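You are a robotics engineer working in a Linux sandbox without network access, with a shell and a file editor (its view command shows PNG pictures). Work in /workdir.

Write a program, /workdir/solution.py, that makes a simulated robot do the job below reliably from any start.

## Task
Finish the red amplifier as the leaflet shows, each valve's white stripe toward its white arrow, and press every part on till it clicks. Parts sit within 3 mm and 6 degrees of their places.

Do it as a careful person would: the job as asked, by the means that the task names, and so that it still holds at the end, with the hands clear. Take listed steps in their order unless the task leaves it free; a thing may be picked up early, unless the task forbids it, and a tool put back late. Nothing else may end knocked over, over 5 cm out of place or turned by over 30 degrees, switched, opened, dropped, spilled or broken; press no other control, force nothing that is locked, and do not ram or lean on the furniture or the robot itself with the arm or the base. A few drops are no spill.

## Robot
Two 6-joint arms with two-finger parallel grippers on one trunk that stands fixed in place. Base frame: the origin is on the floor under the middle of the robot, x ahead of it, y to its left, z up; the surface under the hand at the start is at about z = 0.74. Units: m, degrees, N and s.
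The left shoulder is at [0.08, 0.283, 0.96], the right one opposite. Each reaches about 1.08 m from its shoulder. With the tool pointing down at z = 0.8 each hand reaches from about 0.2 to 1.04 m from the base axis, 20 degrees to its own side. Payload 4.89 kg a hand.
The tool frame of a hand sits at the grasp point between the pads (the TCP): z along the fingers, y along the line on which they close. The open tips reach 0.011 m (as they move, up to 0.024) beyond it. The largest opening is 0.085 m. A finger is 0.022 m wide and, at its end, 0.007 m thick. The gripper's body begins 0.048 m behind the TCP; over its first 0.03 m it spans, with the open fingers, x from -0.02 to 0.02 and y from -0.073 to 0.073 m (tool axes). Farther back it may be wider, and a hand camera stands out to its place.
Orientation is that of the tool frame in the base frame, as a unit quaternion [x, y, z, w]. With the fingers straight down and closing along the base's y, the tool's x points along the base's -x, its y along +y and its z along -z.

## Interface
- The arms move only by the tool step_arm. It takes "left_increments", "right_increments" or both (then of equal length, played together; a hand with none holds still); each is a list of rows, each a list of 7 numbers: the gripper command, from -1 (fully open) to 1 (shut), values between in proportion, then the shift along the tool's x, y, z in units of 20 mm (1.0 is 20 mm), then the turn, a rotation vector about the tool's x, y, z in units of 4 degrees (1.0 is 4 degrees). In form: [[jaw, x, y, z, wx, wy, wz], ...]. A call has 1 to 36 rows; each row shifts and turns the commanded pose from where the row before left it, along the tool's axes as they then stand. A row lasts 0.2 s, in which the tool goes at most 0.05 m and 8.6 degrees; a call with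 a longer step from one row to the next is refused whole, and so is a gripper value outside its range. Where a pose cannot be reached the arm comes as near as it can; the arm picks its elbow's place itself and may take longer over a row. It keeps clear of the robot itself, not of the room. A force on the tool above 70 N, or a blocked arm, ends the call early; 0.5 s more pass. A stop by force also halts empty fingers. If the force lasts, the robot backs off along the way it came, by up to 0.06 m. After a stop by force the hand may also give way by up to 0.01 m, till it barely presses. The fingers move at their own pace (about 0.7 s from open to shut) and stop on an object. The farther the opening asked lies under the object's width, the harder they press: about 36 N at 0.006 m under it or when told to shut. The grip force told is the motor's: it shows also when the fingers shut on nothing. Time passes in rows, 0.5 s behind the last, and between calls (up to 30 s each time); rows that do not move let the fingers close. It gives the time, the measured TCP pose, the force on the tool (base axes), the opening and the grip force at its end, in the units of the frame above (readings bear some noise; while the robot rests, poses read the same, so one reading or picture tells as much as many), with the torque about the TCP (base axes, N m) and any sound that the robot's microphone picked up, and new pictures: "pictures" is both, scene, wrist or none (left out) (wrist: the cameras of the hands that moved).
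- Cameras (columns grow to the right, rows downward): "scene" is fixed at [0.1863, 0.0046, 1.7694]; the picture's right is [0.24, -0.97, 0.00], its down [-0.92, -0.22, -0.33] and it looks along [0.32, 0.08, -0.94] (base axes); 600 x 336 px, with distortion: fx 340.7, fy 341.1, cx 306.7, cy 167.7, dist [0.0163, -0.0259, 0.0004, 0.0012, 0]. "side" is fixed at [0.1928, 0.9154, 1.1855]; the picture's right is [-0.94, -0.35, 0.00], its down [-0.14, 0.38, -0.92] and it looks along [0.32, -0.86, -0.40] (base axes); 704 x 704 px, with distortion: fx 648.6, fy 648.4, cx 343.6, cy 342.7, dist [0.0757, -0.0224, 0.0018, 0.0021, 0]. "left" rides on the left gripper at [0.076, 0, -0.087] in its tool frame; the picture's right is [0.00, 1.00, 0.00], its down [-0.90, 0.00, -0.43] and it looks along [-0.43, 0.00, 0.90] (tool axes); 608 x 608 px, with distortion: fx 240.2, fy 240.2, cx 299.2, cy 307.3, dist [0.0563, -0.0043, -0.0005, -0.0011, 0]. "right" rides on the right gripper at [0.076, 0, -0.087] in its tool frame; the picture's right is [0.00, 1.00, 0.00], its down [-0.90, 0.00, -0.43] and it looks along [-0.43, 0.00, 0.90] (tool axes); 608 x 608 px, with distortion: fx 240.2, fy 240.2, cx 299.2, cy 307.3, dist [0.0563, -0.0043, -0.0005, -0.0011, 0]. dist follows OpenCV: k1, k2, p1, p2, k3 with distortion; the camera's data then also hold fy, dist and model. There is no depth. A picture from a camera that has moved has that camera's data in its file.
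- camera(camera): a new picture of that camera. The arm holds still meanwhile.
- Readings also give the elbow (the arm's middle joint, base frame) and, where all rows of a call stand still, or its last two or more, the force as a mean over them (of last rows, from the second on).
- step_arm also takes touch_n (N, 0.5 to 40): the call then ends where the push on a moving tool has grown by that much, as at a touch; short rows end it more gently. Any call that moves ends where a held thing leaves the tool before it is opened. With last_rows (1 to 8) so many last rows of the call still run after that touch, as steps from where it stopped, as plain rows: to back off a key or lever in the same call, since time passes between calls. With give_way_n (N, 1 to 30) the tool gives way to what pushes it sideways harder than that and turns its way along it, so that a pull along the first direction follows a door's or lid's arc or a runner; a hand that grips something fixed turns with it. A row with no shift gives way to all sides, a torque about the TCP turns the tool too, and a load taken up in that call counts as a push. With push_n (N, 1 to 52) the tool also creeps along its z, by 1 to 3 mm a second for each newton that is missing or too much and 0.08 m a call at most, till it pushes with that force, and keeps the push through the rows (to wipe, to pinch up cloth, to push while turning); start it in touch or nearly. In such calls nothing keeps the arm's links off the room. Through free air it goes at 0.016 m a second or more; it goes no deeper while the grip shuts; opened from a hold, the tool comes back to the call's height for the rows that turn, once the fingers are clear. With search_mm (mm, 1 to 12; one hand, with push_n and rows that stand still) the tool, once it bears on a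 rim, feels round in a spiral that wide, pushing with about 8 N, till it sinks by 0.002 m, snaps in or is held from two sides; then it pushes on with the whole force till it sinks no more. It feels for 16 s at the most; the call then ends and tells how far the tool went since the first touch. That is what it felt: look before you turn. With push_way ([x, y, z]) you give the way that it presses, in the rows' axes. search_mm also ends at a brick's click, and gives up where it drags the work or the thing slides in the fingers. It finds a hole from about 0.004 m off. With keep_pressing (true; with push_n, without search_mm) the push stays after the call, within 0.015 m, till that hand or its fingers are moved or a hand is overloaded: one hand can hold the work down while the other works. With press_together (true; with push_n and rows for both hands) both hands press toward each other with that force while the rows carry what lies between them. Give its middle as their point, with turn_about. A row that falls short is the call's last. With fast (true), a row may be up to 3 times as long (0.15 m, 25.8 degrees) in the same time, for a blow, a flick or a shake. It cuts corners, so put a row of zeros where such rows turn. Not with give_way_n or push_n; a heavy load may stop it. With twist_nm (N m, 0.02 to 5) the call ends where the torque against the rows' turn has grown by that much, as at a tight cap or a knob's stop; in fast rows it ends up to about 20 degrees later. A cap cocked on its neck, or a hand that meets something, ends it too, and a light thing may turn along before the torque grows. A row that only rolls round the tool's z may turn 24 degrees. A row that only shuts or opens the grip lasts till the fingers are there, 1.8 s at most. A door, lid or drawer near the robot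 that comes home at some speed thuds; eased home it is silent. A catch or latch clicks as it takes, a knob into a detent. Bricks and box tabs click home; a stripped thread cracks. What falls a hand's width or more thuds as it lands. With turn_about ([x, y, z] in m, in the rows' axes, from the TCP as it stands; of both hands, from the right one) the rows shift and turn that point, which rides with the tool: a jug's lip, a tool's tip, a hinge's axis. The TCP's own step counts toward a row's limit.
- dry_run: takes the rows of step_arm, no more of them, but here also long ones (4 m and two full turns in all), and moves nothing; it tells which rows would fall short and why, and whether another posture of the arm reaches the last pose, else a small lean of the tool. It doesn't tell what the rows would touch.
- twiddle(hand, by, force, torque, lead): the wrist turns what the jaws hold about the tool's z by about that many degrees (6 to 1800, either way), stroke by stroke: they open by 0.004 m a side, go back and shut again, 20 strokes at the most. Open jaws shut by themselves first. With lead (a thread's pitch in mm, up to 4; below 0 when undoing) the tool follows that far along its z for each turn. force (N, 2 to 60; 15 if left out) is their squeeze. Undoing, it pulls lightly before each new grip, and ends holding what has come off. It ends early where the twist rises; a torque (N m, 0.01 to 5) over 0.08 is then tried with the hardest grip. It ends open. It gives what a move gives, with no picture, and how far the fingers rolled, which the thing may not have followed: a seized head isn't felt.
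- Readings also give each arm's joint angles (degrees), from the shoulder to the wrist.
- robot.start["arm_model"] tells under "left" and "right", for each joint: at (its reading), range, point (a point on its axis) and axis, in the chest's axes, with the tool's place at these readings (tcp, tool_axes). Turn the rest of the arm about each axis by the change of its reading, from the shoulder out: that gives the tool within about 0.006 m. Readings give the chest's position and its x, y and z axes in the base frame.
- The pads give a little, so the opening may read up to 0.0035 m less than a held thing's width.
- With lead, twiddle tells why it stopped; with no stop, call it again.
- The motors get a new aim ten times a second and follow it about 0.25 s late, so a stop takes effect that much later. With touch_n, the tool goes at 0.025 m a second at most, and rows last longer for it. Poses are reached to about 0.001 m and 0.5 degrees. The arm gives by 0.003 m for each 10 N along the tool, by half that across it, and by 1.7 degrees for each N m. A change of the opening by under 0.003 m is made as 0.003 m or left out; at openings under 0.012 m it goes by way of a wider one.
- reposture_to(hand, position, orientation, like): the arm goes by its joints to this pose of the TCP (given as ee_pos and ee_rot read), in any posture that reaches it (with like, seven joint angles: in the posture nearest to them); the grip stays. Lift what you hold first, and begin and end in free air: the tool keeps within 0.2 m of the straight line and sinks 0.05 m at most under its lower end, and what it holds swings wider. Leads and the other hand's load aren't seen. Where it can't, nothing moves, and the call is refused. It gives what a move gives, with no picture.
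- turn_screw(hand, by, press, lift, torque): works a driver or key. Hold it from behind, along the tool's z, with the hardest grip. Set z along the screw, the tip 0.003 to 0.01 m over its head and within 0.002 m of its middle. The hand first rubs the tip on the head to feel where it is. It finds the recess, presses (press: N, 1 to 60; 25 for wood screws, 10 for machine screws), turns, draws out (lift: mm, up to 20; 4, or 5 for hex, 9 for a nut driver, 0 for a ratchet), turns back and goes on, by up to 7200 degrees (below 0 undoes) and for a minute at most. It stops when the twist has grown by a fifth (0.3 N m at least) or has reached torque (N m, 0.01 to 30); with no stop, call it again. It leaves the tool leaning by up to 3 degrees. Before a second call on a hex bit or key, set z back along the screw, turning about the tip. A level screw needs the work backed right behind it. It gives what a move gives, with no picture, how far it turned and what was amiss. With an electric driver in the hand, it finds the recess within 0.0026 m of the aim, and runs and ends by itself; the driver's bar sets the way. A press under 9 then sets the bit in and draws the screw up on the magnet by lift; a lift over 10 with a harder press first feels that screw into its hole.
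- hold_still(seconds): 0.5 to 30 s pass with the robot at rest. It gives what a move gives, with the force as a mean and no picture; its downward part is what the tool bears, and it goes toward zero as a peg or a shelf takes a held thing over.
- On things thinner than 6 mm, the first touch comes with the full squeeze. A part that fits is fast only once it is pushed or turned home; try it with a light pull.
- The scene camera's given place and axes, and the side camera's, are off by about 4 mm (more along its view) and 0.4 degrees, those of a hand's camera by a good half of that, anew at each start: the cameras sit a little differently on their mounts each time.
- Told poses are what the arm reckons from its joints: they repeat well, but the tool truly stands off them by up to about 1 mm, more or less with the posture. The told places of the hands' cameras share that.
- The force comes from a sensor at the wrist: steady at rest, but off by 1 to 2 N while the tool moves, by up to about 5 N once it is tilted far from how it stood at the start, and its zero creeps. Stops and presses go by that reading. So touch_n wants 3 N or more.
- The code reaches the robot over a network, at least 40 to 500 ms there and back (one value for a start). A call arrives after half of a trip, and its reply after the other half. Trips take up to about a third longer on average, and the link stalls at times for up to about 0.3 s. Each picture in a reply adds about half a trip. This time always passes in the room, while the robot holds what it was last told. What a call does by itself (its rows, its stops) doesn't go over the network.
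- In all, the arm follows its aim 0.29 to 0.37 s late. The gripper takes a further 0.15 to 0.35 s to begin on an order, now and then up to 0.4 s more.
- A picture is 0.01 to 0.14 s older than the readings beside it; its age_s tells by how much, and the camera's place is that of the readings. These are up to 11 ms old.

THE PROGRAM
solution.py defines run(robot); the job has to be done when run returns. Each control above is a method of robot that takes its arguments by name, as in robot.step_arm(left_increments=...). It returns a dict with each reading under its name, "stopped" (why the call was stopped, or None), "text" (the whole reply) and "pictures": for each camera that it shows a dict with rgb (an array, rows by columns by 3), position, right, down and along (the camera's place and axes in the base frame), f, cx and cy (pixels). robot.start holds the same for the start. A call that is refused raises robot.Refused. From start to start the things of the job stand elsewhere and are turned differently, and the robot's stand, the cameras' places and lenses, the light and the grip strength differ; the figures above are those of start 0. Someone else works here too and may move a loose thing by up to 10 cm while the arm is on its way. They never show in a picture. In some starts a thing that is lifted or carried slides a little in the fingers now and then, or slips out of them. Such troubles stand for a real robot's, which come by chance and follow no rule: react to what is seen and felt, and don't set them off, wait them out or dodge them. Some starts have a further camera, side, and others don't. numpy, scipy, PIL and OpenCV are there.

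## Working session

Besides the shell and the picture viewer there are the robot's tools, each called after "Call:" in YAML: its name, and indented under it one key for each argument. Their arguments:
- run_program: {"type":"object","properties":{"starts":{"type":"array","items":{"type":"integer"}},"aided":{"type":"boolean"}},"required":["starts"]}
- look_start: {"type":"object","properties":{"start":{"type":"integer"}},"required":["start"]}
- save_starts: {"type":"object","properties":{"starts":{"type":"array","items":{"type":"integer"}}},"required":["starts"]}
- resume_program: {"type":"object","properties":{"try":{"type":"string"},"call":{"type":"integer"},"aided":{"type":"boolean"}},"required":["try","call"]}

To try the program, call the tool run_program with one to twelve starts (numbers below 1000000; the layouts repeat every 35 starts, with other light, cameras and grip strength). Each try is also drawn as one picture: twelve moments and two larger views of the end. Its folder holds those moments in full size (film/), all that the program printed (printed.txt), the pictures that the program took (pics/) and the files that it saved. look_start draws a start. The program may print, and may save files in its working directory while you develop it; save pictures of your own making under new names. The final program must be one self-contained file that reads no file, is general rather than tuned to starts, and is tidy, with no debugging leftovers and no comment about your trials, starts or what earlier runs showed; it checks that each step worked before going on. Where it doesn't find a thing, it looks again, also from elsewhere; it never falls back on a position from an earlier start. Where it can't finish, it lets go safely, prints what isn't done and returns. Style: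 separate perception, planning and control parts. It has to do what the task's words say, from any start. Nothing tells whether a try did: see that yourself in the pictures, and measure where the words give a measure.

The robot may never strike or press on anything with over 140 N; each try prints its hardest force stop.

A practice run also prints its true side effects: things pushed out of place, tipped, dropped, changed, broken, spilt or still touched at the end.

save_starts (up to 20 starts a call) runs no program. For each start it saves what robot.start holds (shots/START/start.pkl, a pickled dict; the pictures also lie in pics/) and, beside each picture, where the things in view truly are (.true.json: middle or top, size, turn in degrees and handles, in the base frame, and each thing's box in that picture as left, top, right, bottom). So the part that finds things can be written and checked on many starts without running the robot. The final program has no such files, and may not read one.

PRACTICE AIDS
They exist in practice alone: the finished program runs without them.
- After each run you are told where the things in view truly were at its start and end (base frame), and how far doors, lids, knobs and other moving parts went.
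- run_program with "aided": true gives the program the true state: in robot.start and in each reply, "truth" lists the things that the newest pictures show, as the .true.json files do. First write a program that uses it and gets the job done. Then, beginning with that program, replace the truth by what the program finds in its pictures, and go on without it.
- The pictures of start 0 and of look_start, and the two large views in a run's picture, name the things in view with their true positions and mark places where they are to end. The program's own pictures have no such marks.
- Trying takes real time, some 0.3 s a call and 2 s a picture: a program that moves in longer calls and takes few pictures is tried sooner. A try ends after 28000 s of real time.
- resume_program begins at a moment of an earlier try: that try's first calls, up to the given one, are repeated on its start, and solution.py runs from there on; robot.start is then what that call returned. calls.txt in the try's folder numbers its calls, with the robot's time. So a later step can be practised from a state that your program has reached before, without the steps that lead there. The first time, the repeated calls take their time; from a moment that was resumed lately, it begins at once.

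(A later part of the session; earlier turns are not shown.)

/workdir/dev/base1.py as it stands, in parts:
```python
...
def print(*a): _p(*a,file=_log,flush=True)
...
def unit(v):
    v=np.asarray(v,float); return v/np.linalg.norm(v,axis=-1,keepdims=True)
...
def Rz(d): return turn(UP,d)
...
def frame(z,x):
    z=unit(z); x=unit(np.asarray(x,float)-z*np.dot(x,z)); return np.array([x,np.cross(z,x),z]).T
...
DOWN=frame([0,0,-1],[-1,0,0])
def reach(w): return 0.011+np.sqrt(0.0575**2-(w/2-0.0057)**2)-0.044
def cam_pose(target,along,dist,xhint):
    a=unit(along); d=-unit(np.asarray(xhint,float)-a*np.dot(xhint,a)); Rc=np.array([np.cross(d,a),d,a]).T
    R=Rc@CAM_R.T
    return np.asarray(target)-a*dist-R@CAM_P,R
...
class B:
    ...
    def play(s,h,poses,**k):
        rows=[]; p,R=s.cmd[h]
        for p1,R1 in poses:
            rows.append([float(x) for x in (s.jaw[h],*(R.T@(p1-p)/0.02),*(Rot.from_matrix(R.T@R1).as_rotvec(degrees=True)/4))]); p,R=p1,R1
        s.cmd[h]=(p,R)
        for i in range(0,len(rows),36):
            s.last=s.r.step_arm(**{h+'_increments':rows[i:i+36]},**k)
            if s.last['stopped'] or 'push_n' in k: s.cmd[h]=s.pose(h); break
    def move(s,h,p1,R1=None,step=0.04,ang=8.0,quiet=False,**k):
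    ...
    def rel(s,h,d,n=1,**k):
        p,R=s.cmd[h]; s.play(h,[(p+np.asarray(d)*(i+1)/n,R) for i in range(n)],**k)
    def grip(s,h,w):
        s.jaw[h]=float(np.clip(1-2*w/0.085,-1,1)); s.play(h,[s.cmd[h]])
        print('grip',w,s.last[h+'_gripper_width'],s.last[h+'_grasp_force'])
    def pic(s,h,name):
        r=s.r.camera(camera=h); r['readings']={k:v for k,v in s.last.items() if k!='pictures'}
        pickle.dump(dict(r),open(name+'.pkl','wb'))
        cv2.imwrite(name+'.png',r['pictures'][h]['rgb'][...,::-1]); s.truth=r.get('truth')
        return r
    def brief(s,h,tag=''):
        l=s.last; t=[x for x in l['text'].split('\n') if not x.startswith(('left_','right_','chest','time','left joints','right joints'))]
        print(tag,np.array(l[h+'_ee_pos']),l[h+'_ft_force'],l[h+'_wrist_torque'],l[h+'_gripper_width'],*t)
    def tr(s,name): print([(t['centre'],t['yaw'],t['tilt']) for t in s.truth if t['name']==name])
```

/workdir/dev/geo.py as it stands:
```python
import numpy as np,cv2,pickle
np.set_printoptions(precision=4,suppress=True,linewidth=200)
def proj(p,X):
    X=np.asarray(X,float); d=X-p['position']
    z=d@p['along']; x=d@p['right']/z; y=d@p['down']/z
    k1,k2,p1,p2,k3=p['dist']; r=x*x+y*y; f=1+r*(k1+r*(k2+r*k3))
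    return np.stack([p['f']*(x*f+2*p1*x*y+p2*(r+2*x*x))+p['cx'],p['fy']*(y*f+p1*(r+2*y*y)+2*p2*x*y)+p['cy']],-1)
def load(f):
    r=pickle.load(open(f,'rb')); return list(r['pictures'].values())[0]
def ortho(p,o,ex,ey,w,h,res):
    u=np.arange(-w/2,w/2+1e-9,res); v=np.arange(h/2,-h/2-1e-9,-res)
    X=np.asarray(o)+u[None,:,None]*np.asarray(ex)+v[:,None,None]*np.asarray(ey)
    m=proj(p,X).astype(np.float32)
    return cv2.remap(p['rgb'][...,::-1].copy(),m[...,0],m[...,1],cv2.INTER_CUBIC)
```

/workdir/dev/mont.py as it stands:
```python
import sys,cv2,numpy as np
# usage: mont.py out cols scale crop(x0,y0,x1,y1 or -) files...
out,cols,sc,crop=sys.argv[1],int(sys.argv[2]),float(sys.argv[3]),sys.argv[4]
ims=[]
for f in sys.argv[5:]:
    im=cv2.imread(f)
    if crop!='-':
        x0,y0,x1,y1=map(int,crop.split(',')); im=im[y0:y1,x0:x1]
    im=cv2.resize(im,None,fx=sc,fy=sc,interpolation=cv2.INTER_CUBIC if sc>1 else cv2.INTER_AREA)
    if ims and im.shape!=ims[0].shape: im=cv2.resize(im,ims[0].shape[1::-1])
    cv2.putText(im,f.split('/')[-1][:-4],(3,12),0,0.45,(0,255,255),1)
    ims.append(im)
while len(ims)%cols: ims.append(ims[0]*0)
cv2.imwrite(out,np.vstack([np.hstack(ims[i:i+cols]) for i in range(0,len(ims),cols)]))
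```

```bash
cd /workdir/runs/009*; pwd; grep -v '^move' log.txt | cut -c1-150; python3 /workdir/dev/mont.py /tmp/a.png 5 1.2 150,200,450,450 sh_held.png sh_far.png sh_r.png sh_over.png sh_end.png vk_held.png vk_over.png vk_end.png j_over.png j_end.png
```

```text
/workdir/runs/009_start0
grip 0.045 0.0451 0.0
grip 0 0.0312 35.5
grip 0.05 0.0504 0.0
grip 0 0.0312 35.9
grip 0.05 0.0504 0.0
[([0.36, 0.475, 0.756], 89.0, 90), ([0.391, -0.063, 0.912], 104.0, 0)]
 [ 0.3913 -0.0629  0.895 ] [-0.3, 0.1, 0.6] [0.03, -0.04, 0.0] 0.0312
sh touch [ 0.3921 -0.0628  0.8517] [2.0, -0.3, 0.8] [0.05, -0.04, 0.02] 0.0312 stopped in row 10 (right hand): the force on the tool changed by as muc
0 [ 0.392  -0.0629  0.8517] [3.0, -0.3, 5.3] [0.05, 0.03, 0.02] 0.0312
1 [ 0.3921 -0.0628  0.8516] [2.4, -0.8, 10.3] [0.01, 0.12, 0.03] 0.0312
2 [ 0.3923 -0.0628  0.8516] [2.1, -1.5, 15.6] [-0.04, 0.21, 0.03] 0.0312
3 [ 0.3925 -0.0629  0.8515] [0.3, -3.0, 20.9] [0.01, 0.19, 0.03] 0.0312
4 [ 0.3925 -0.0629  0.8515] [-1.0, -3.4, 26.3] [-0.07, 0.23, 0.05] 0.0312
5 [ 0.3926 -0.0628  0.8463] [1.0, -1.5, 17.0] [-0.07, 0.0, 0.02] 0.0312
6 [ 0.3926 -0.0628  0.8463] [-0.6, -2.2, 20.6] [-0.05, 0.0, 0.01] 0.0312
7 [ 0.3925 -0.0626  0.8457] [-0.9, -2.8, 24.5] [-0.07, 0.07, 0.02] 0.0312
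8 [ 0.3926 -0.0629  0.841 ] [0.2, -1.5, 18.5] [-0.09, 0.07, 0.0] 0.0312
9 [ 0.3926 -0.0629  0.841 ] [-1.1, -2.5, 24.0] [-0.11, 0.04, 0.01] 0.0312
10 [ 0.3924 -0.0628  0.8365] [0.8, -2.0, 18.2] [0.06, 0.07, -0.02] 0.0312
11 [ 0.3924 -0.0628  0.8365] [-0.3, -2.8, 24.3] [0.0, 0.08, -0.01] 0.0312
12 [ 0.3927 -0.0627  0.8324] [0.8, -1.8, 17.2] [0.08, -0.06, 0.01] 0.0312
13 [ 0.3927 -0.0627  0.8324] [-0.4, -2.7, 23.8] [-0.02, 0.04, 0.02] 0.0312
14 [ 0.3926 -0.0627  0.8284] [0.6, -2.2, 17.7] [0.05, 0.02, -0.01] 0.0312
15 [ 0.3926 -0.0627  0.8284] [-0.9, -2.7, 22.2] [-0.04, 0.01, 0.02] 0.0312
16 [ 0.3924 -0.0626  0.8247] [0.8, -2.1, 19.4] [0.05, 0.13, 0.02] 0.0312
17 [ 0.3924 -0.0626  0.8247] [-0.2, -2.7, 24.8] [0.0, 0.11, 0.01] 0.0312
18 [ 0.3924 -0.0626  0.8245] [-1.3, -3.6, 29.3] [0.01, 0.1, 0.0] 0.0312
19 [ 0.3923 -0.0626  0.8243] [-2.4, -4.5, 34.7] [-0.02, 0.12, -0.01] 0.0312
[([0.36, 0.475, 0.756], 89.0, 90), ([0.391, -0.063, 0.819], 105.0, 0)]
grip 0.045 0.0451 0.0
[([0.36, 0.475, 0.756], 89.0, 90), ([0.391, -0.063, 0.819], 105.0, 0)]
grip 0.05 0.0504 0.0
grip 0 0.0336 35.6
[([0.44, -0.25, 0.919], -54.0, 0)]
[([0.447, -0.077, 0.82], 112.0, 0)]
vk touch [ 0.4481 -0.0775  0.8142] [0.0, 0.3, 1.2] [0.0, -0.03, 0.0] 0.0336 stopped in row 7 (right hand): the force on the tool changed by as much as
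0 [ 0.448  -0.0775  0.8141] [2.0, 0.8, 4.8] [-0.05, -0.06, 0.0] 0.0336
1 [ 0.4481 -0.0774  0.814 ] [0.8, -0.2, 9.8] [-0.03, -0.06, -0.01] 0.0336
2 [ 0.4481 -0.0773  0.8139] [-0.4, -0.5, 14.7] [-0.06, -0.06, -0.01] 0.0336
3 [ 0.448  -0.077   0.8123] [-0.4, -0.7, 16.3] [-0.07, 0.0, -0.03] 0.0336
4 [ 0.4478 -0.0771  0.8091] [0.3, -2.8, 14.2] [-0.02, 0.06, -0.02] 0.0329 heard: snap
[([0.448, -0.077, 0.794], 120.0, 0)]
grip 0.045 0.0451 0.0
[([0.448, -0.077, 0.794], 120.0, 0)]
grip 0.03 0.03 0.1
grip 0 0.0127 35.6
[([0.476, -0.205, 0.92], -90.0, 0)]
[([0.477, 0.047, 0.826], 76.0, 1)]
j touch [0.4776 0.0474 0.8329] [1.8, 0.4, -4.3] [0.08, 0.05, 0.0] 0.0127 stopped in row 7 (right hand): the force on the tool changed by as much as wa
0 [0.4777 0.0474 0.8348] [-0.8, -0.2, 3.7] [-0.01, 0.05, 0.0] 0.0127
1 [0.4776 0.0474 0.8338] [-0.8, -0.7, 6.0] [-0.02, 0.08, 0.0] 0.0127
2 [0.4777 0.0475 0.8307] [-0.3, -0.3, 3.4] [-0.02, 0.05, 0.0] 0.0127
3 [0.4779 0.0475 0.8284] [-0.3, -0.4, 4.0] [0.02, 0.06, -0.01] 0.0127
4 [0.478  0.0475 0.8282] [-0.6, -1.0, 7.6] [0.02, 0.14, 0.0] 0.0127
5 [0.4779 0.0474 0.8281] [0.2, -1.1, 12.1] [-0.01, 0.08, 0.0] 0.0127
6 [0.4782 0.0472 0.827 ] [0.4, -1.2, 13.9] [-0.05, 0.12, 0.0] 0.0127
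7 [0.4783 0.0476 0.8256] [-0.2, -1.3, 16.5] [-0.11, 0.08, 0.0] 0.0127
8 [0.4782 0.0475 0.8214] [1.7, -0.7, 10.4] [-0.1, -0.07, 0.0] 0.0127
9 [0.4784 0.0472 0.8194] [1.0, -0.7, 10.5] [0.03, 0.05, 0.02] 0.0127
10 [0.4784 0.0473 0.8177] [0.2, -1.0, 11.1] [-0.01, 0.04, -0.01] 0.0127
11 [0.4782 0.0472 0.8157] [-0.1, -1.2, 11.8] [0.01, 0.05, -0.01] 0.0127 heard: snap
[([0.479, 0.047, 0.782], 76.0, 1)]
grip 0.03 0.0304 0.1
[([0.479, 0.047, 0.782], 76.0, 1)]
```

View /tmp/a.png

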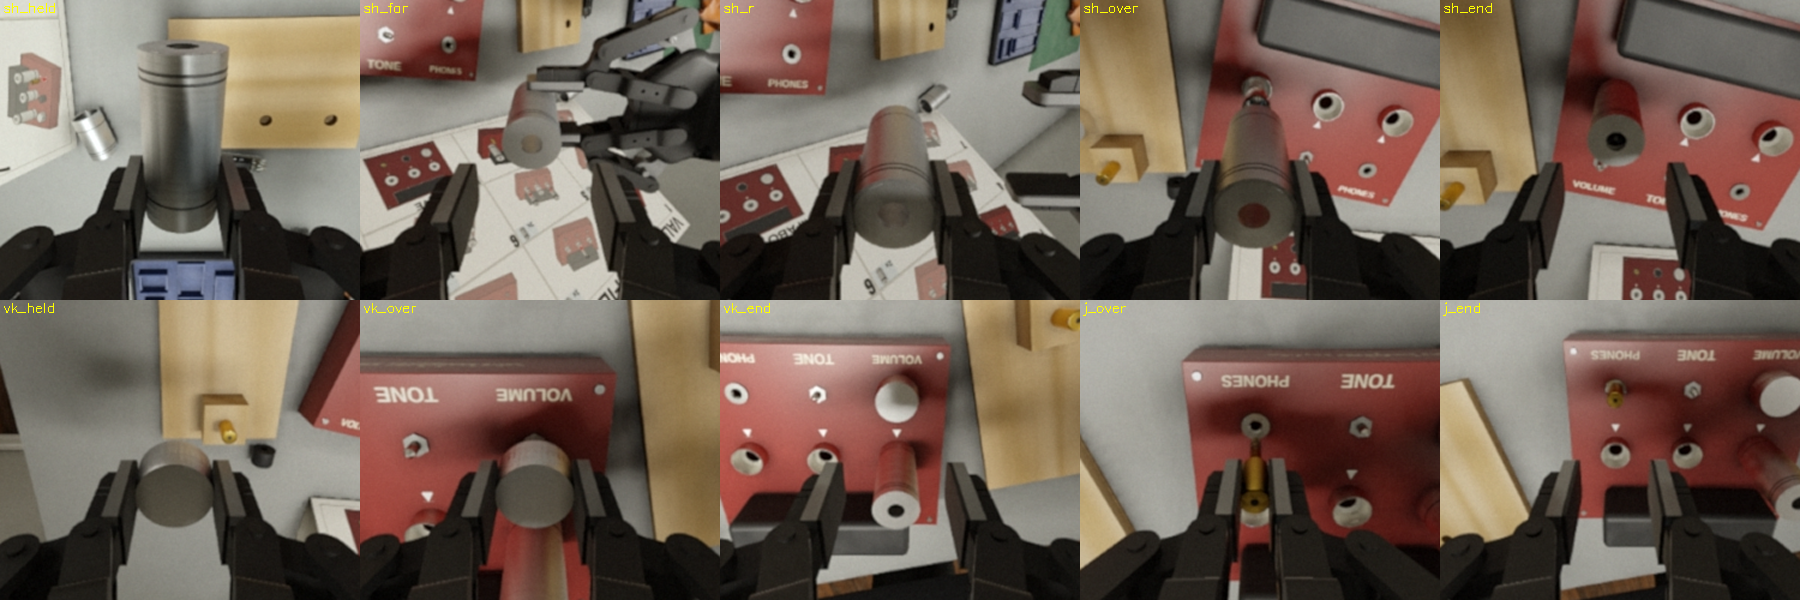

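```bash
cd /workdir/runs/009*; grep  'touch' log.txt | cut -c60-600; grep -c snap log.txt; grep '^move' log.txt | cut -c1-150 | head -20; cat printed.txt | head; ls
```

```text
-0.04, 0.02] 0.0312 stopped in row 10 (right hand): the force on the tool changed by as much as was asked; the commanded pose now lies on the row's line, as far along as the tool got
.03, 0.0] 0.0336 stopped in row 7 (right hand): the force on the tool changed by as much as was asked; the commanded pose now lies on the row's line, as far along as the tool got
, 0.0] 0.0127 stopped in row 7 (right hand): the force on the tool changed by as much as was asked; the commanded pose now lies on the row's line, as far along as the tool got
2
move right [ 0.45 -0.3   1.  ] err [ 1.1 -0.1 -0.1] [0.   0.23 0.23] [ 0.   0.1 -0.   0.   0.   0.1] q6 -2 
move left [0.498 0.235 0.9  ] err [ 0.7 -1.6  1.4] [0.16 0.   0.32] [ 0.  -0.   0.1  0.2  0.   0. ] q6 97 
move left [0.498  0.235  0.7876] err [ 0.7 -0.7  0.6] [0.   0.   0.32] [ 0.  0. -0. -0.  0. -0.] q6 97 
move left [0.5    0.0324 0.9624] err [-0.4 -0.9  0.9] [-0.51 -0.28 -0.04] [ 0.  -0.  -0.1 -0.2 -0.1 -0.2] q6 104 
move right [ 0.5    -0.0578  1.0278] err [ 0.9  0.2 -0.3] [0.33 0.21 0.09] [-0.   0.  -0.1 -0.   0.1  0.1] q6 10 
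move right [ 0.5    -0.0179  0.9879] err [1.1 0.1 0.6] [0.08 0.21 0.09] [ 0.   0.  -0.1 -0.1 -0.  -0. ] q6 17 
move left [0.45 0.3  1.05] err [ 1.2 -1.2  1.5] [0.11 0.34 0.34] [-0.   0.  -0.  -0.1 -0.1 -0.1] q6 -2 
move right [ 0.3915 -0.0632  0.944 ] err [0.4 0.1 0.9] [0.11 0.11 0.11] [ 0.  -0.   0.   0.1 -0.1  0.1] q6 31 
move right [ 0.3915 -0.0632  0.894 ] err [-0.2  0.3  1. ] [0.23 0.23 0.11] [ 0.  -0.  -0.1 -0.1  0.1  0. ] q6 31 
move right [ 0.44  -0.249  0.9  ] err [-0.7 -0.3 -0.6] [-0.11  0.23  0.11] [ 0.1  0.  -0.  -0.  -0.   0.1] q6 5 
move right [ 0.44   -0.249   0.7784] err [-0.7 -0.3 -0.8] [0.11 0.34 0.11] [-0.   0.1 -0.1 -0.1 -0.   0. ] q6 5 
move right [ 0.4477 -0.0772  0.934 ] err [-0.3 -0.4 -0.3] [ 0.11 -0.01  0.01] [ 0.  -0.1  0.   0.  -0.1 -0.1] q6 -140 
move right [ 0.4477 -0.0772  0.839 ] err [-0.2 -0.2 -1. ] [ 0.11 -0.01  0.14] [ 0.  -0.   0.   0.1 -0.1 -0. ] q6 -140 
move right [ 0.475 -0.205  0.92 ] err [ 0.4 -0.1 -0.3] [-0.23  0.23 -0.11] [ 0.1  0.1 -0.1 -0.2  0.1  0. ] q6 11 
move right [ 0.475  -0.205   0.8135] err [-0.4  0.   0.1] [-0.23  0.23 -0.23] [-0.  0. -0. -0.  0. -0.] q6 11 
move right [0.4787 0.047  0.944 ] err [-0.2  0.2 -0.1] [ 0.04 -0.58 -0.33] [ 0.  0. -0. -0.  0. -0.] q6 -130 
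move right [0.4787 0.047  0.859 ] err [-1.   0.4  0.3] [-0.16 -0.33 -0.33] [ 0.   0.   0.1  0.2 -0.  -0.1] q6 -130 
calls.txt
film
film.png
j.pkl
j.png
j_end.pkl
j_end.png
j_held.pkl
j_held.png
j_over.pkl
j_over.png
log.txt
pics
printed.txt
sh.pkl
sh.png
sh_end.pkl
sh_end.png
sh_far.pkl
sh_far.png
sh_held.pkl
sh_held.png
sh_over.pkl
sh_over.png
sh_r.pkl
sh_r.png
solution.py
vk.pkl
vk.png
vk_end.pkl
vk_end.png
vk_held.pkl
vk_held.png
vk_over.pkl
vk_over.png
```

```bash
cd /workdir/dev && tail -1 ../runs/009_start0/calls.txt; cat > e5.py <<'E'
def run(robot):
    b=B(robot)
    A=np.array([0.4147,-0.003,0.784]); RA=Rz(76); front=RA@[0,-1,0]
    s=A+RA@[-0.064,0.008,0]
    b.move('right',[0.45,-0.3,1.0],DOWN)
    b.move('left',*cam_pose(s+[0,0,0.02]+0.0*front,[0,-1,-0.45],0.30,[0,0,1])); b.pic('left','a')
    b.move('left',[0.45,0.3,1.05],DOWN)
    b.grip('right',0)
    for nm,q,z in [('table',[0.25,-0.05],0.74),('deck',(A+RA@[0.03,-0.03,0])[:2],0.783),('rim',(A+RA@[0,0.008,0])[:2],0.797),('shield',s[:2],0.855)]:
        b.move('right',[*q,0.95],DOWN); b.move('right',[*q,z+0.035],DOWN)
        b.rel('right',[0,0,-0.02],20,touch_n=4); b.rel('right',[0,0,-0.002],2); b.brief('right',nm)
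        if nm=='shield':
            for i in range(12):
                b.rel('right',[0,0,-0.002],2); b.brief('right',i)
                if b.last['right_ft_force'][2]>50 or 'snap' in b.last['text']: break
        b.move('right',[*q,0.95],DOWN)
    b.pic('right','b'); b.tr('tall valve shield')
    b.grip('right',0.085)
    b.move('right',*cam_pose(s+[0,0,0.01],[0.2,1,-0.6],0.16,[0,0,1])); b.pic('right','c')
E
cat base1.py e5.py > ../solution.py
```

```text
172 288.6 s camera
```

Call:
resume_program:
  try: "runs/009_start0"
  call: 171
  aided: true

```text
start 0: the program ran to its end; ended at 382 s after 39 calls; force stops 0; side effects: none; picture: runs/010_start0/film.png
truly, at the start (base frame, m): headphone amplifier middle [0.414, -0.003, 0.784], turned 76.0 degrees; short valve middle [0.23, 0.256, 0.751], turned 0.0 degrees; tall valve middle [0.366, 0.146, 0.751], turned -90.0 degrees; tall valve middle [0.432, 0.346, 0.75], turned -7.0 degrees; short valve shield middle [0.594, 0.305, 0.756], turned -162.0 degrees; tall valve shield middle [0.36, 0.475, 0.756], turned 89.0 degrees; tall valve shield middle [0.498, 0.214, 0.77], turned -178.0 degrees; volume knob middle [0.44, -0.249, 0.759], turned -54.0 degrees; tone knob middle [0.525, -0.157, 0.752], turned 85.0 degrees; jack adapter middle [0.475, -0.205, 0.779], turned -90.0 degrees; amplifier leaflet middle [0.699, 0.11, 0.873], turned -95.0 degrees; knob board middle [0.405, -0.205, 0.761], turned -90.0 degrees; recorder case middle [0.485, 0.61, 0.749], turned -90.0 degrees; valve board middle [0.405, 0.255, 0.747], turned -90.0 degrees
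truly, at the end (base frame, m): headphone amplifier middle [0.414, -0.003, 0.784], turned 76.0 degrees; short valve middle [0.23, 0.256, 0.751], turned 0.0 degrees; tall valve middle [0.432, 0.346, 0.75], turned -7.0 degrees; short valve shield middle [0.594, 0.305, 0.756], turned -162.0 degrees; tall valve shield middle [0.36, 0.475, 0.756], turned 89.0 degrees; tall valve shield middle [0.391, -0.063, 0.819], turned 105.0 degrees; volume knob middle [0.448, -0.077, 0.794], turned 120.0 degrees; tone knob middle [0.525, -0.157, 0.752], turned 85.0 degrees; jack adapter middle [0.479, 0.047, 0.782], turned 76.0 degrees; knob board middle [0.405, -0.205, 0.761], turned -90.0 degrees; valve board middle [0.405, 0.255, 0.747], turned -90.0 degrees; amplifier leaflet middle [0.699, 0.11, 0.873], turned -95.0 degrees; recorder foot joint middle [0.33, 0.53, 0.762], turned -90.0 degrees; recorder case middle [0.485, 0.61, 0.749], turned -90.0 degrees
```

```bash
cd /workdir/runs/010*; pwd; grep -v '^move' log.txt | cut -c1-150; python3 /workdir/dev/mont.py /tmp/a.png 2 3 170,200,430,400 a.png c.png
```

```text
/workdir/runs/010_start0
grip 0 0.0 27.8
table [ 0.2501 -0.0497  0.7644] [-0.2, -0.7, 6.5] [-0.05, 0.12, -0.01] 0.0
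deck [0.4511 0.0199 0.8075] [-0.8, 0.0, 5.5] [-0.13, 0.07, 0.02] 0.0
rim [ 0.407  -0.0019  0.8194] [-1.1, -0.1, 5.7] [-0.09, -0.01, 0.01] 0.0
shield [ 0.3917 -0.0622  0.8795] [-0.6, -0.5, 5.7] [-0.04, 0.05, -0.01] 0.0
0 [ 0.3918 -0.0621  0.8795] [-1.6, -0.9, 11.3] [-0.1, 0.09, 0.0] 0.0
1 [ 0.3919 -0.062   0.8795] [-2.5, -2.2, 16.5] [-0.04, 0.14, -0.01] 0.0
2 [ 0.3917 -0.0622  0.8794] [-3.4, -2.3, 21.3] [-0.1, 0.14, -0.01] 0.0
3 [ 0.3919 -0.062   0.8794] [-4.1, -3.3, 26.3] [-0.1, 0.23, 0.0] 0.0
4 [ 0.3918 -0.0621  0.8793] [-5.2, -3.3, 31.3] [-0.18, 0.2, -0.01] 0.0
5 [ 0.3918 -0.0621  0.8793] [-6.0, -3.9, 36.2] [-0.19, 0.19, 0.0] 0.0
6 [ 0.3915 -0.0623  0.8792] [-6.6, -2.6, 40.6] [-0.17, 0.16, 0.0] 0.0
7 [ 0.3915 -0.0623  0.8792] [-6.7, -3.4, 45.3] [-0.15, 0.25, -0.02] 0.0
8 [ 0.3917 -0.0622  0.8792] [-7.8, -4.7, 50.7] [-0.19, 0.31, 0.01] 0.0
[([0.36, 0.475, 0.756], 89.0, 90), ([0.391, -0.063, 0.819], 105.0, 0)]
grip 0.085 0.0852 0.1
```

View /tmp/a.png

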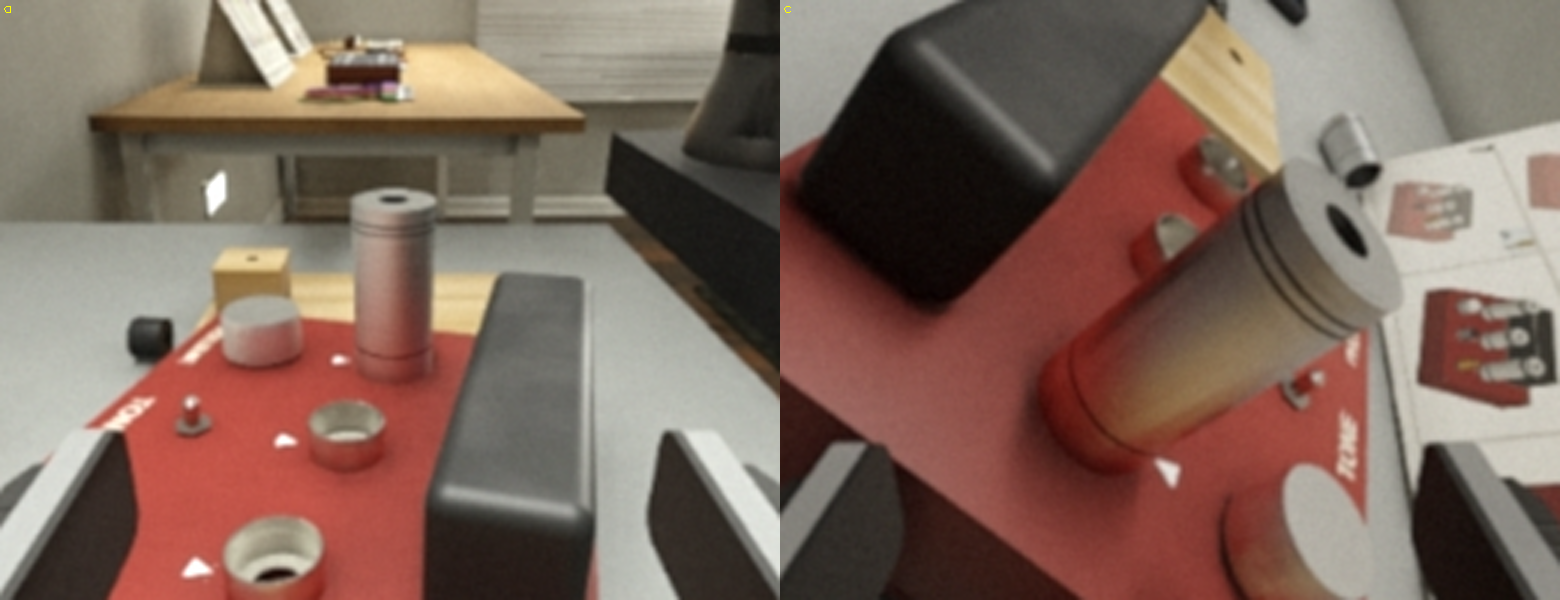

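```bash
cd /workdir/dev && python3 - <<'E'
s=open('base1.py').read()
s=s.replace("            if s.last['stopped'] or","            if 'heard' in s.last['text']: print('   HEARD',s.last.get('heard'),s.last['time_s'])\n            if s.last['stopped'] or")
open('base1.py','w').write(s)
E
cat > e5.py <<'E'
def run(robot):
    b=B(robot)
    A=np.array([0.4147,-0.003,0.783]); RA=Rz(76); front=RA@[0,-1,0]
    s=A+RA@[-0.064,0.008,0]
    b.move('right',s+[0,0,0.15],DOWN); b.grip('right',0.045)
    b.move('right',s+[0,0,0.06],DOWN); b.grip('right',0); b.brief('right','held')
    for i in range(4):
        b.rel('right',[0,0,0.002],2); b.brief('right','pull')
    b.pic('right','a'); b.tr('tall valve shield')
    b.rel('right',[0,0,-0.014],14); b.brief('right','push')
    p,R=b.cmd['right']
    for a in (60,120,0,-60,-120):
        b.move('right',p,R@Rz(a),quiet=True); b.brief('right',a)
    b.move('right',p,R)
    b.rel('right',[0,0,0.02],10); b.brief('right','pull')
    b.rel('right',[0,0,0.08],6); b.pic('right','b'); b.tr('tall valve shield')
    p=b.cmd['right'][0]
    b.move('right',p+RA@[0.128,0,0])
    b.rel('right',[0,0,-0.07],5)
    b.rel('right',[0,0,-0.04],20,touch_n=4); b.brief('right','touch')
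    for i in range(5):
        b.rel('right',[0,0,-0.002],2); b.brief('right',i)
    b.pic('right','c'); b.tr('tall valve shield')
    b.rel('right',[0,0,0.02],10); b.brief('right','pull')
    b.pic('right','c'); b.tr('tall valve shield')
E
cat base1.py e5.py > ../solution.py
```

```text
(no output)
```

Call:
resume_program:
  try: "runs/009_start0"
  call: 171
  aided: true

```text
start 0: the program ran to its end; ended at 354 s after 30 calls; force stops 0; side effects: shield right is still touched; picture: runs/011_start0/film.png
truly, at the start (base frame, m): headphone amplifier middle [0.414, -0.003, 0.784], turned 76.0 degrees; short valve middle [0.23, 0.256, 0.751], turned 0.0 degrees; tall valve middle [0.366, 0.146, 0.751], turned -90.0 degrees; tall valve middle [0.432, 0.346, 0.75], turned -7.0 degrees; short valve shield middle [0.594, 0.305, 0.756], turned -162.0 degrees; tall valve shield middle [0.36, 0.475, 0.756], turned 89.0 degrees; tall valve shield middle [0.498, 0.214, 0.77], turned -178.0 degrees; volume knob middle [0.44, -0.249, 0.759], turned -54.0 degrees; tone knob middle [0.525, -0.157, 0.752], turned 85.0 degrees; jack adapter middle [0.475, -0.205, 0.779], turned -90.0 degrees; amplifier leaflet middle [0.699, 0.11, 0.873], turned -95.0 degrees; knob board middle [0.405, -0.205, 0.761], turned -90.0 degrees; recorder case middle [0.485, 0.61, 0.749], turned -90.0 degrees; valve board middle [0.405, 0.255, 0.747], turned -90.0 degrees
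truly, at the end (base frame, m): headphone amplifier middle [0.413, -0.001, 0.784], turned 76.0 degrees; short valve middle [0.23, 0.256, 0.751], turned 0.0 degrees; tall valve middle [0.392, -0.062, 0.812], turned 72.0 degrees; tall valve middle [0.432, 0.346, 0.75], turned -7.0 degrees; short valve shield middle [0.594, 0.305, 0.756], turned -162.0 degrees; tall valve shield middle [0.36, 0.475, 0.756], turned 89.0 degrees; tall valve shield middle [0.422, 0.062, 0.831], turned 105.0 degrees; volume knob middle [0.448, -0.075, 0.794], turned 121.0 degrees; tone knob middle [0.525, -0.157, 0.752], turned 85.0 degrees; jack adapter middle [0.478, 0.049, 0.782], turned 76.0 degrees; valve board middle [0.405, 0.255, 0.747], turned -90.0 degrees; amplifier leaflet middle [0.699, 0.11, 0.873], turned -95.0 degrees; knob board middle [0.405, -0.205, 0.761], turned -90.0 degrees; recorder foot joint middle [0.33, 0.53, 0.762], turned -90.0 degrees; recorder case middle [0.485, 0.61, 0.749], turned -90.0 degrees
```

```bash
cd /workdir/runs/011*; pwd; grep -v '^move' log.txt | cut -c1-150
```

```text
/workdir/runs/011_start0
grip 0.045 0.0451 0.0
grip 0 0.0312 36.0
held [ 0.3916 -0.0627  0.844 ] [0.2, 0.5, 0.2] [-0.07, 0.07, 0.0] 0.0312
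pull [ 0.3915 -0.0625  0.8455] [-0.4, 0.3, -0.5] [-0.01, -0.06, -0.01] 0.0312
pull [ 0.3914 -0.0623  0.8476] [0.2, 0.1, -0.6] [0.01, 0.02, -0.02] 0.0312
pull [ 0.3915 -0.0627  0.8495] [0.3, 0.6, -0.7] [-0.06, 0.06, -0.02] 0.0312
pull [ 0.3914 -0.0626  0.8517] [0.3, 0.5, -0.9] [-0.04, 0.06, -0.03] 0.0312
[([0.36, 0.475, 0.756], 89.0, 90), ([0.391, -0.062, 0.827], 104.0, 0)]
push [ 0.3915 -0.0626  0.8437] [-2.8, -2.9, 16.5] [-0.01, 0.18, 0.03] 0.0312
60 [ 0.3916 -0.0632  0.8403] [-1.0, -3.4, 10.4] [-0.22, -0.02, 0.04] 0.0316
120 [ 0.3908 -0.063   0.8391] [-0.2, -3.4, 7.5] [-0.07, 0.16, 0.06] 0.0316
0 [ 0.3916 -0.0629  0.8385] [0.5, -0.6, 3.6] [-0.01, 0.1, -0.02] 0.0312
-60 [ 0.3913 -0.063   0.8384] [0.3, -0.4, 3.5] [0.01, 0.01, -0.01] 0.0312
-120 [ 0.3918 -0.063   0.8382] [0.6, -0.3, 3.5] [-0.11, 0.07, -0.02] 0.0312
pull [ 0.3914 -0.0626  0.8577] [0.5, 0.6, -0.8] [-0.05, 0.09, -0.03] 0.0312
[([0.36, 0.475, 0.756], 89.0, 90), ([0.391, -0.062, 0.919], 105.0, 0)]
touch [0.4225 0.0614 0.8392] [0.3, 0.0, 1.3] [-0.02, -0.01, 0.01] 0.0312 stopped in row 16 (right hand): the force on the tool changed by as much as w
0 [0.4226 0.0615 0.8391] [-0.2, -0.4, 5.8] [-0.07, 0.07, 0.0] 0.0312
1 [0.4227 0.0616 0.839 ] [-1.1, -1.5, 10.2] [-0.07, 0.07, 0.01] 0.0312
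2 [0.4227 0.0616 0.839 ] [-0.2, -1.4, 14.5] [-0.12, 0.01, 0.0] 0.0312
3 [0.423  0.0618 0.8389] [-2.2, -2.9, 20.0] [-0.18, 0.19, 0.01] 0.0312
   HEARD snap 349.2
4 [0.4229 0.0613 0.838 ] [-1.9, -3.7, 22.0] [-0.22, 0.09, 0.02] 0.0312 heard: snap
[([0.36, 0.475, 0.756], 89.0, 90), ([0.423, 0.061, 0.819], 105.0, 0)]
pull [0.4212 0.0604 0.8424] [-0.1, -2.2, -19.1] [0.44, -0.03, 0.07] 0.0312
[([0.36, 0.475, 0.756], 89.0, 90), ([0.421, 0.061, 0.824], 105.0, 2)]
```

```bash
cd /workdir/dev && cat > e6.py <<'E'
def press(b,h,tag,name,n=12):
    b.rel(h,[0,0,-0.05],25,touch_n=4); b.brief(h,tag+' touch')
    for i in range(n):
        b.rel(h,[0,0,-0.002],2); b.brief(h,i)
        if b.last[h+'_ft_force'][2]>30 or 'snap' in b.last['text']: break
    b.pic(h,tag); b.tr(name)
    return 'snap' in b.last['text']
def run(robot):
    b=B(robot)
    A=np.array([0.4147,-0.003,0.783]); RA=Rz(76); front=RA@[0,-1,0]
    b.move('left',[0.5,0.3,1.05],DOWN)
    Rt=frame([0,0,-1],front)@Rz(22)
    for x in (0.064,-0.064):
        s=A+RA@[x,0.008,0]
        b.move('right',s+[0,0,0.17],Rt); b.move('right',s+[0,0,0.09],Rt)
        if press(b,'right',f'v{x}','tall valve',7): break
        b.rel('right',[0,0,0.1],10)
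    b.grip('right',0.04); b.rel('right',[0,0,0.1],3)
    b.move('right',[0.45,-0.3,1.0],DOWN)
    R=frame([0,0,-1],[0,-1,0])
    b.move('left',[0.498,0.235,0.9],R); b.grip('left',0.045)
    d=reach(0.032)-0.006
    b.move('left',[0.498,0.235,0.77+d],R); b.grip('left',0); b.rel('left',[0,0,0.17],5)
    H=np.array([0.5,0.02,0.95]); zl=unit([0,-1,-1]); ax=unit([0,-1,1])
    b.move('left',H-zl*d,frame(zl,ax))
    tip=H+ax*0.03; Rr=frame(-ax,[-1,0,0])
    b.move('right',tip+ax*0.08,Rr); b.grip('right',0.05)
    b.move('right',tip+ax*reach(0.032),Rr,step=0.02); b.grip('right',0); b.grip('left',0.05)
    b.rel('left',-zl*0.07,3); b.move('left',[0.45,0.3,1.05],DOWN)
    for x in (-0.064,0.064):
        s=A+RA@[x,0.008,0]
        b.move('right',s+[0,0,0.17],DOWN); b.move('right',s+[0,0,0.10],DOWN,step=0.01)
        if press(b,'right',f's{x}','tall valve shield',6): break
        b.rel('right',[0,0,0.11],10)
    b.grip('right',0.045); b.rel('right',[0,0,0.1],3)
E
cat base1.py e6.py > ../solution.py
```

```text
(no output)
```

Call:
resume_program:
  try: "runs/006_start0"
  call: 47
  aided: true

```text
start 0: the program ran to its end; ended at 154 s after 37 calls; force stops 0; side effects: none; picture: runs/012_start0/film.png
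truly, at the start (base frame, m): headphone amplifier middle [0.414, -0.003, 0.784], turned 76.0 degrees; short valve middle [0.23, 0.256, 0.751], turned 0.0 degrees; tall valve middle [0.366, 0.146, 0.751], turned -90.0 degrees; tall valve middle [0.432, 0.346, 0.75], turned -7.0 degrees; short valve shield middle [0.594, 0.305, 0.756], turned -162.0 degrees; tall valve shield middle [0.36, 0.475, 0.756], turned 89.0 degrees; tall valve shield middle [0.498, 0.214, 0.77], turned -178.0 degrees; volume knob middle [0.44, -0.249, 0.759], turned -54.0 degrees; tone knob middle [0.525, -0.157, 0.752], turned 85.0 degrees; jack adapter middle [0.475, -0.205, 0.779], turned -90.0 degrees; amplifier leaflet middle [0.699, 0.11, 0.873], turned -95.0 degrees; knob board middle [0.405, -0.205, 0.761], turned -90.0 degrees; recorder case middle [0.485, 0.61, 0.749], turned -90.0 degrees; valve board middle [0.405, 0.255, 0.747], turned -90.0 degrees
truly, at the end (base frame, m): headphone amplifier middle [0.414, -0.003, 0.784], turned 76.0 degrees; short valve middle [0.23, 0.256, 0.751], turned 0.0 degrees; tall valve middle [0.423, 0.061, 0.812], turned 66.0 degrees; tall valve middle [0.432, 0.346, 0.75], turned -7.0 degrees; short valve shield middle [0.594, 0.305, 0.756], turned -162.0 degrees; tall valve shield middle [0.36, 0.475, 0.756], turned 89.0 degrees; tall valve shield middle [0.392, -0.063, 0.819], turned 105.0 degrees; volume knob middle [0.44, -0.249, 0.759], turned -54.0 degrees; tone knob middle [0.525, -0.157, 0.752], turned 85.0 degrees; jack adapter middle [0.475, -0.205, 0.779], turned -90.0 degrees; knob board middle [0.405, -0.205, 0.761], turned -90.0 degrees; valve board middle [0.405, 0.255, 0.747], turned -90.0 degrees; amplifier leaflet middle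 [0.699, 0.11, 0.873], turned -95.0 degrees; recorder foot joint middle [0.33, 0.53, 0.762], turned -90.0 degrees; recorder case middle [0.485, 0.61, 0.749], turned -90.0 degrees
```

```bash
cd /workdir/runs/012*; pwd; grep -v '^move' log.txt | cut -c1-130
```

```text
/workdir/runs/012_start0
v0.064 touch [0.4225 0.0612 0.8442] [-0.2, -0.4, 0.9] [0.05, -0.01, 0.01] 0.0204 stopped in row 17 (right hand): the force on the 
0 [0.4225 0.0612 0.8442] [-0.9, -1.2, 5.2] [0.02, 0.03, 0.01] 0.0204
1 [0.4225 0.0613 0.8441] [-1.6, -1.9, 10.1] [-0.03, 0.1, 0.0] 0.0204
2 [0.4226 0.0614 0.844 ] [-2.5, -2.7, 14.9] [-0.07, 0.11, 0.01] 0.0204
3 [0.4227 0.0615 0.844 ] [-3.2, -3.6, 19.7] [-0.11, 0.18, 0.01] 0.0204
   HEARD snap 95.2
4 [0.4222 0.0613 0.8431] [-5.8, -5.5, 23.4] [-0.12, 0.13, -0.05] 0.0204 heard: snap
[([0.423, 0.061, 0.812], 66.0, 0), ([0.432, 0.346, 0.75], -7.0, 90)]
grip 0.04 0.04 0.2
grip 0.045 0.0451 0.1
grip 0 0.0312 35.7
grip 0.05 0.0499 0.0
grip 0 0.0312 36.3
grip 0.05 0.0504 0.0
s-0.064 touch [ 0.392  -0.0628  0.8529] [0.7, 0.0, 1.0] [0.03, 0.01, 0.0] 0.0312 stopped in row 18 (right hand): the force on the 
0 [ 0.3919 -0.0628  0.8528] [0.1, -0.4, 5.3] [0.0, -0.04, 0.0] 0.0312
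1 [ 0.3921 -0.0627  0.8528] [-0.9, -1.0, 11.1] [-0.05, 0.06, 0.0] 0.0312
2 [ 0.392  -0.0626  0.8527] [-0.3, -1.3, 15.5] [-0.06, -0.02, 0.0] 0.0312
3 [ 0.3921 -0.0624  0.8526] [-0.7, -1.8, 20.7] [-0.08, 0.09, 0.0] 0.0312
   HEARD snap 149.2
4 [ 0.3924 -0.0628  0.8516] [-1.9, -4.8, 23.8] [0.02, 0.12, 0.02] 0.0312 heard: snap
[([0.36, 0.475, 0.756], 89.0, 90), ([0.392, -0.063, 0.819], 105.0, 0)]
grip 0.045 0.0451 0.1
```

```bash
cd /workdir/dev && cat > e7.py <<'E'
def run(robot):
    b=B(robot)
    b.move('left',[0.45,0.35,1.05],DOWN)
    P=np.array([0.45,-0.1,0.95])
    b.move('right',P,frame([0,0,-1],[0,-1,0]))
    b.move('left',*cam_pose(P+[0,0,0.03],[0,-1,-0.1],0.26,[0,0,1]))
    for w in (0.085,0.04,0.02):
        b.grip('right',w); b.pic('left',f'g{w}')
    b.move('right',P,DOWN); b.pic('left','side')
    b.move('right',P-[0,0,0.06],DOWN); b.pic('left','side2')
E
cat base1.py e7.py > ../solution.py
```

```text
(no output)
```

Call:
run_program:
  starts: [0]
  aided: true

```text
start 0: the program ran to its end; ended at 33 s after 14 calls; force stops 0; side effects: none; picture: runs/013_start0/film.png
truly, at the start (base frame, m): headphone amplifier middle [0.414, -0.003, 0.784], turned 76.0 degrees; short valve middle [0.23, 0.256, 0.751], turned 0.0 degrees; tall valve middle [0.366, 0.146, 0.751], turned -90.0 degrees; tall valve middle [0.432, 0.346, 0.75], turned -7.0 degrees; short valve shield middle [0.594, 0.305, 0.756], turned -162.0 degrees; tall valve shield middle [0.36, 0.475, 0.756], turned 89.0 degrees; tall valve shield middle [0.498, 0.214, 0.77], turned -178.0 degrees; volume knob middle [0.44, -0.249, 0.759], turned -54.0 degrees; tone knob middle [0.525, -0.157, 0.752], turned 85.0 degrees; jack adapter middle [0.475, -0.205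, 0.779], turned -90.0 degrees; amplifier leaflet middle [0.699, 0.11, 0.873], turned -95.0 degrees; knob board middle [0.405, -0.205, 0.761], turned -90.0 degrees; recorder case middle [0.485, 0.61, 0.749], turned -90.0 degrees; valve board middle [0.405, 0.255, 0.747], turned -90.0 degrees
truly, at the end (base frame, m): headphone amplifier middle [0.414, -0.003, 0.784], turned 76.0 degrees; short valve middle [0.23, 0.256, 0.751], turned 0.0 degrees; tall valve middle [0.366, 0.146, 0.751], turned -90.0 degrees; tall valve middle [0.432, 0.346, 0.75], turned -7.0 degrees; short valve shield middle [0.594, 0.305, 0.756], turned -162.0 degrees; tall valve shield middle [0.36, 0.475, 0.756], turned 89.0 degrees; tall valve shield middle [0.498, 0.214, 0.77], turned -178.0 degrees; volume knob middle [0.44, -0.249, 0.759], turned -54.0 degrees; tone knob middle [0.525, -0.157, 0.752], turned 85.0 degrees; jack adapter middle [0.475, -0.205, 0.779], turned -90.0 degrees; knob board middle [0.405, -0.205, 0.761], turned -90.0 degrees; amplifier leaflet middle [0.699, 0.11, 0.873], turned -95.0 degrees; valve board middle [0.405, 0.255, 0.747], turned -90.0 degrees
```

```bash
cd /workdir/dev; python3 - <<'E'
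from geo import *
from scipy.spatial.transform import Rotation as Rot
import glob
d=glob.glob('../runs/013*')[0]
ims=[]
for n,ax in (('g0.085',1),('g0.04',1),('g0.02',1),('side2',0)):
    r=pickle.load(open(f'{d}/{n}.pkl','rb')); p=r['pictures']['left']; rd=r['readings']
    R=Rot.from_quat(rd['right_ee_rot']).as_matrix(); o=np.array(rd['right_ee_pos'])
    im=ortho(p,o-R[:,2]*0.07+R[:,0]*(0.02 if ax==0 else 0),R[:,ax],-R[:,2],0.2,0.22,0.0004)
    im=(255*(im/255.)**0.55).astype(np.uint8)
    for k in range(21): cv2.line(im,(k*25,0),(k*25,550),(0,255,0) if (k+(0 if ax else 2))%5==0 else (60,130,60),1)
    for k in range(23): cv2.line(im,(0,k*25),(500,k*25),(0,255,0) if k%5==3 else (60,130,60),1)
    ims.append(im)
cv2.imwrite('/tmp/a.png',np.hstack(ims))
E
```

```text
(no output)
```

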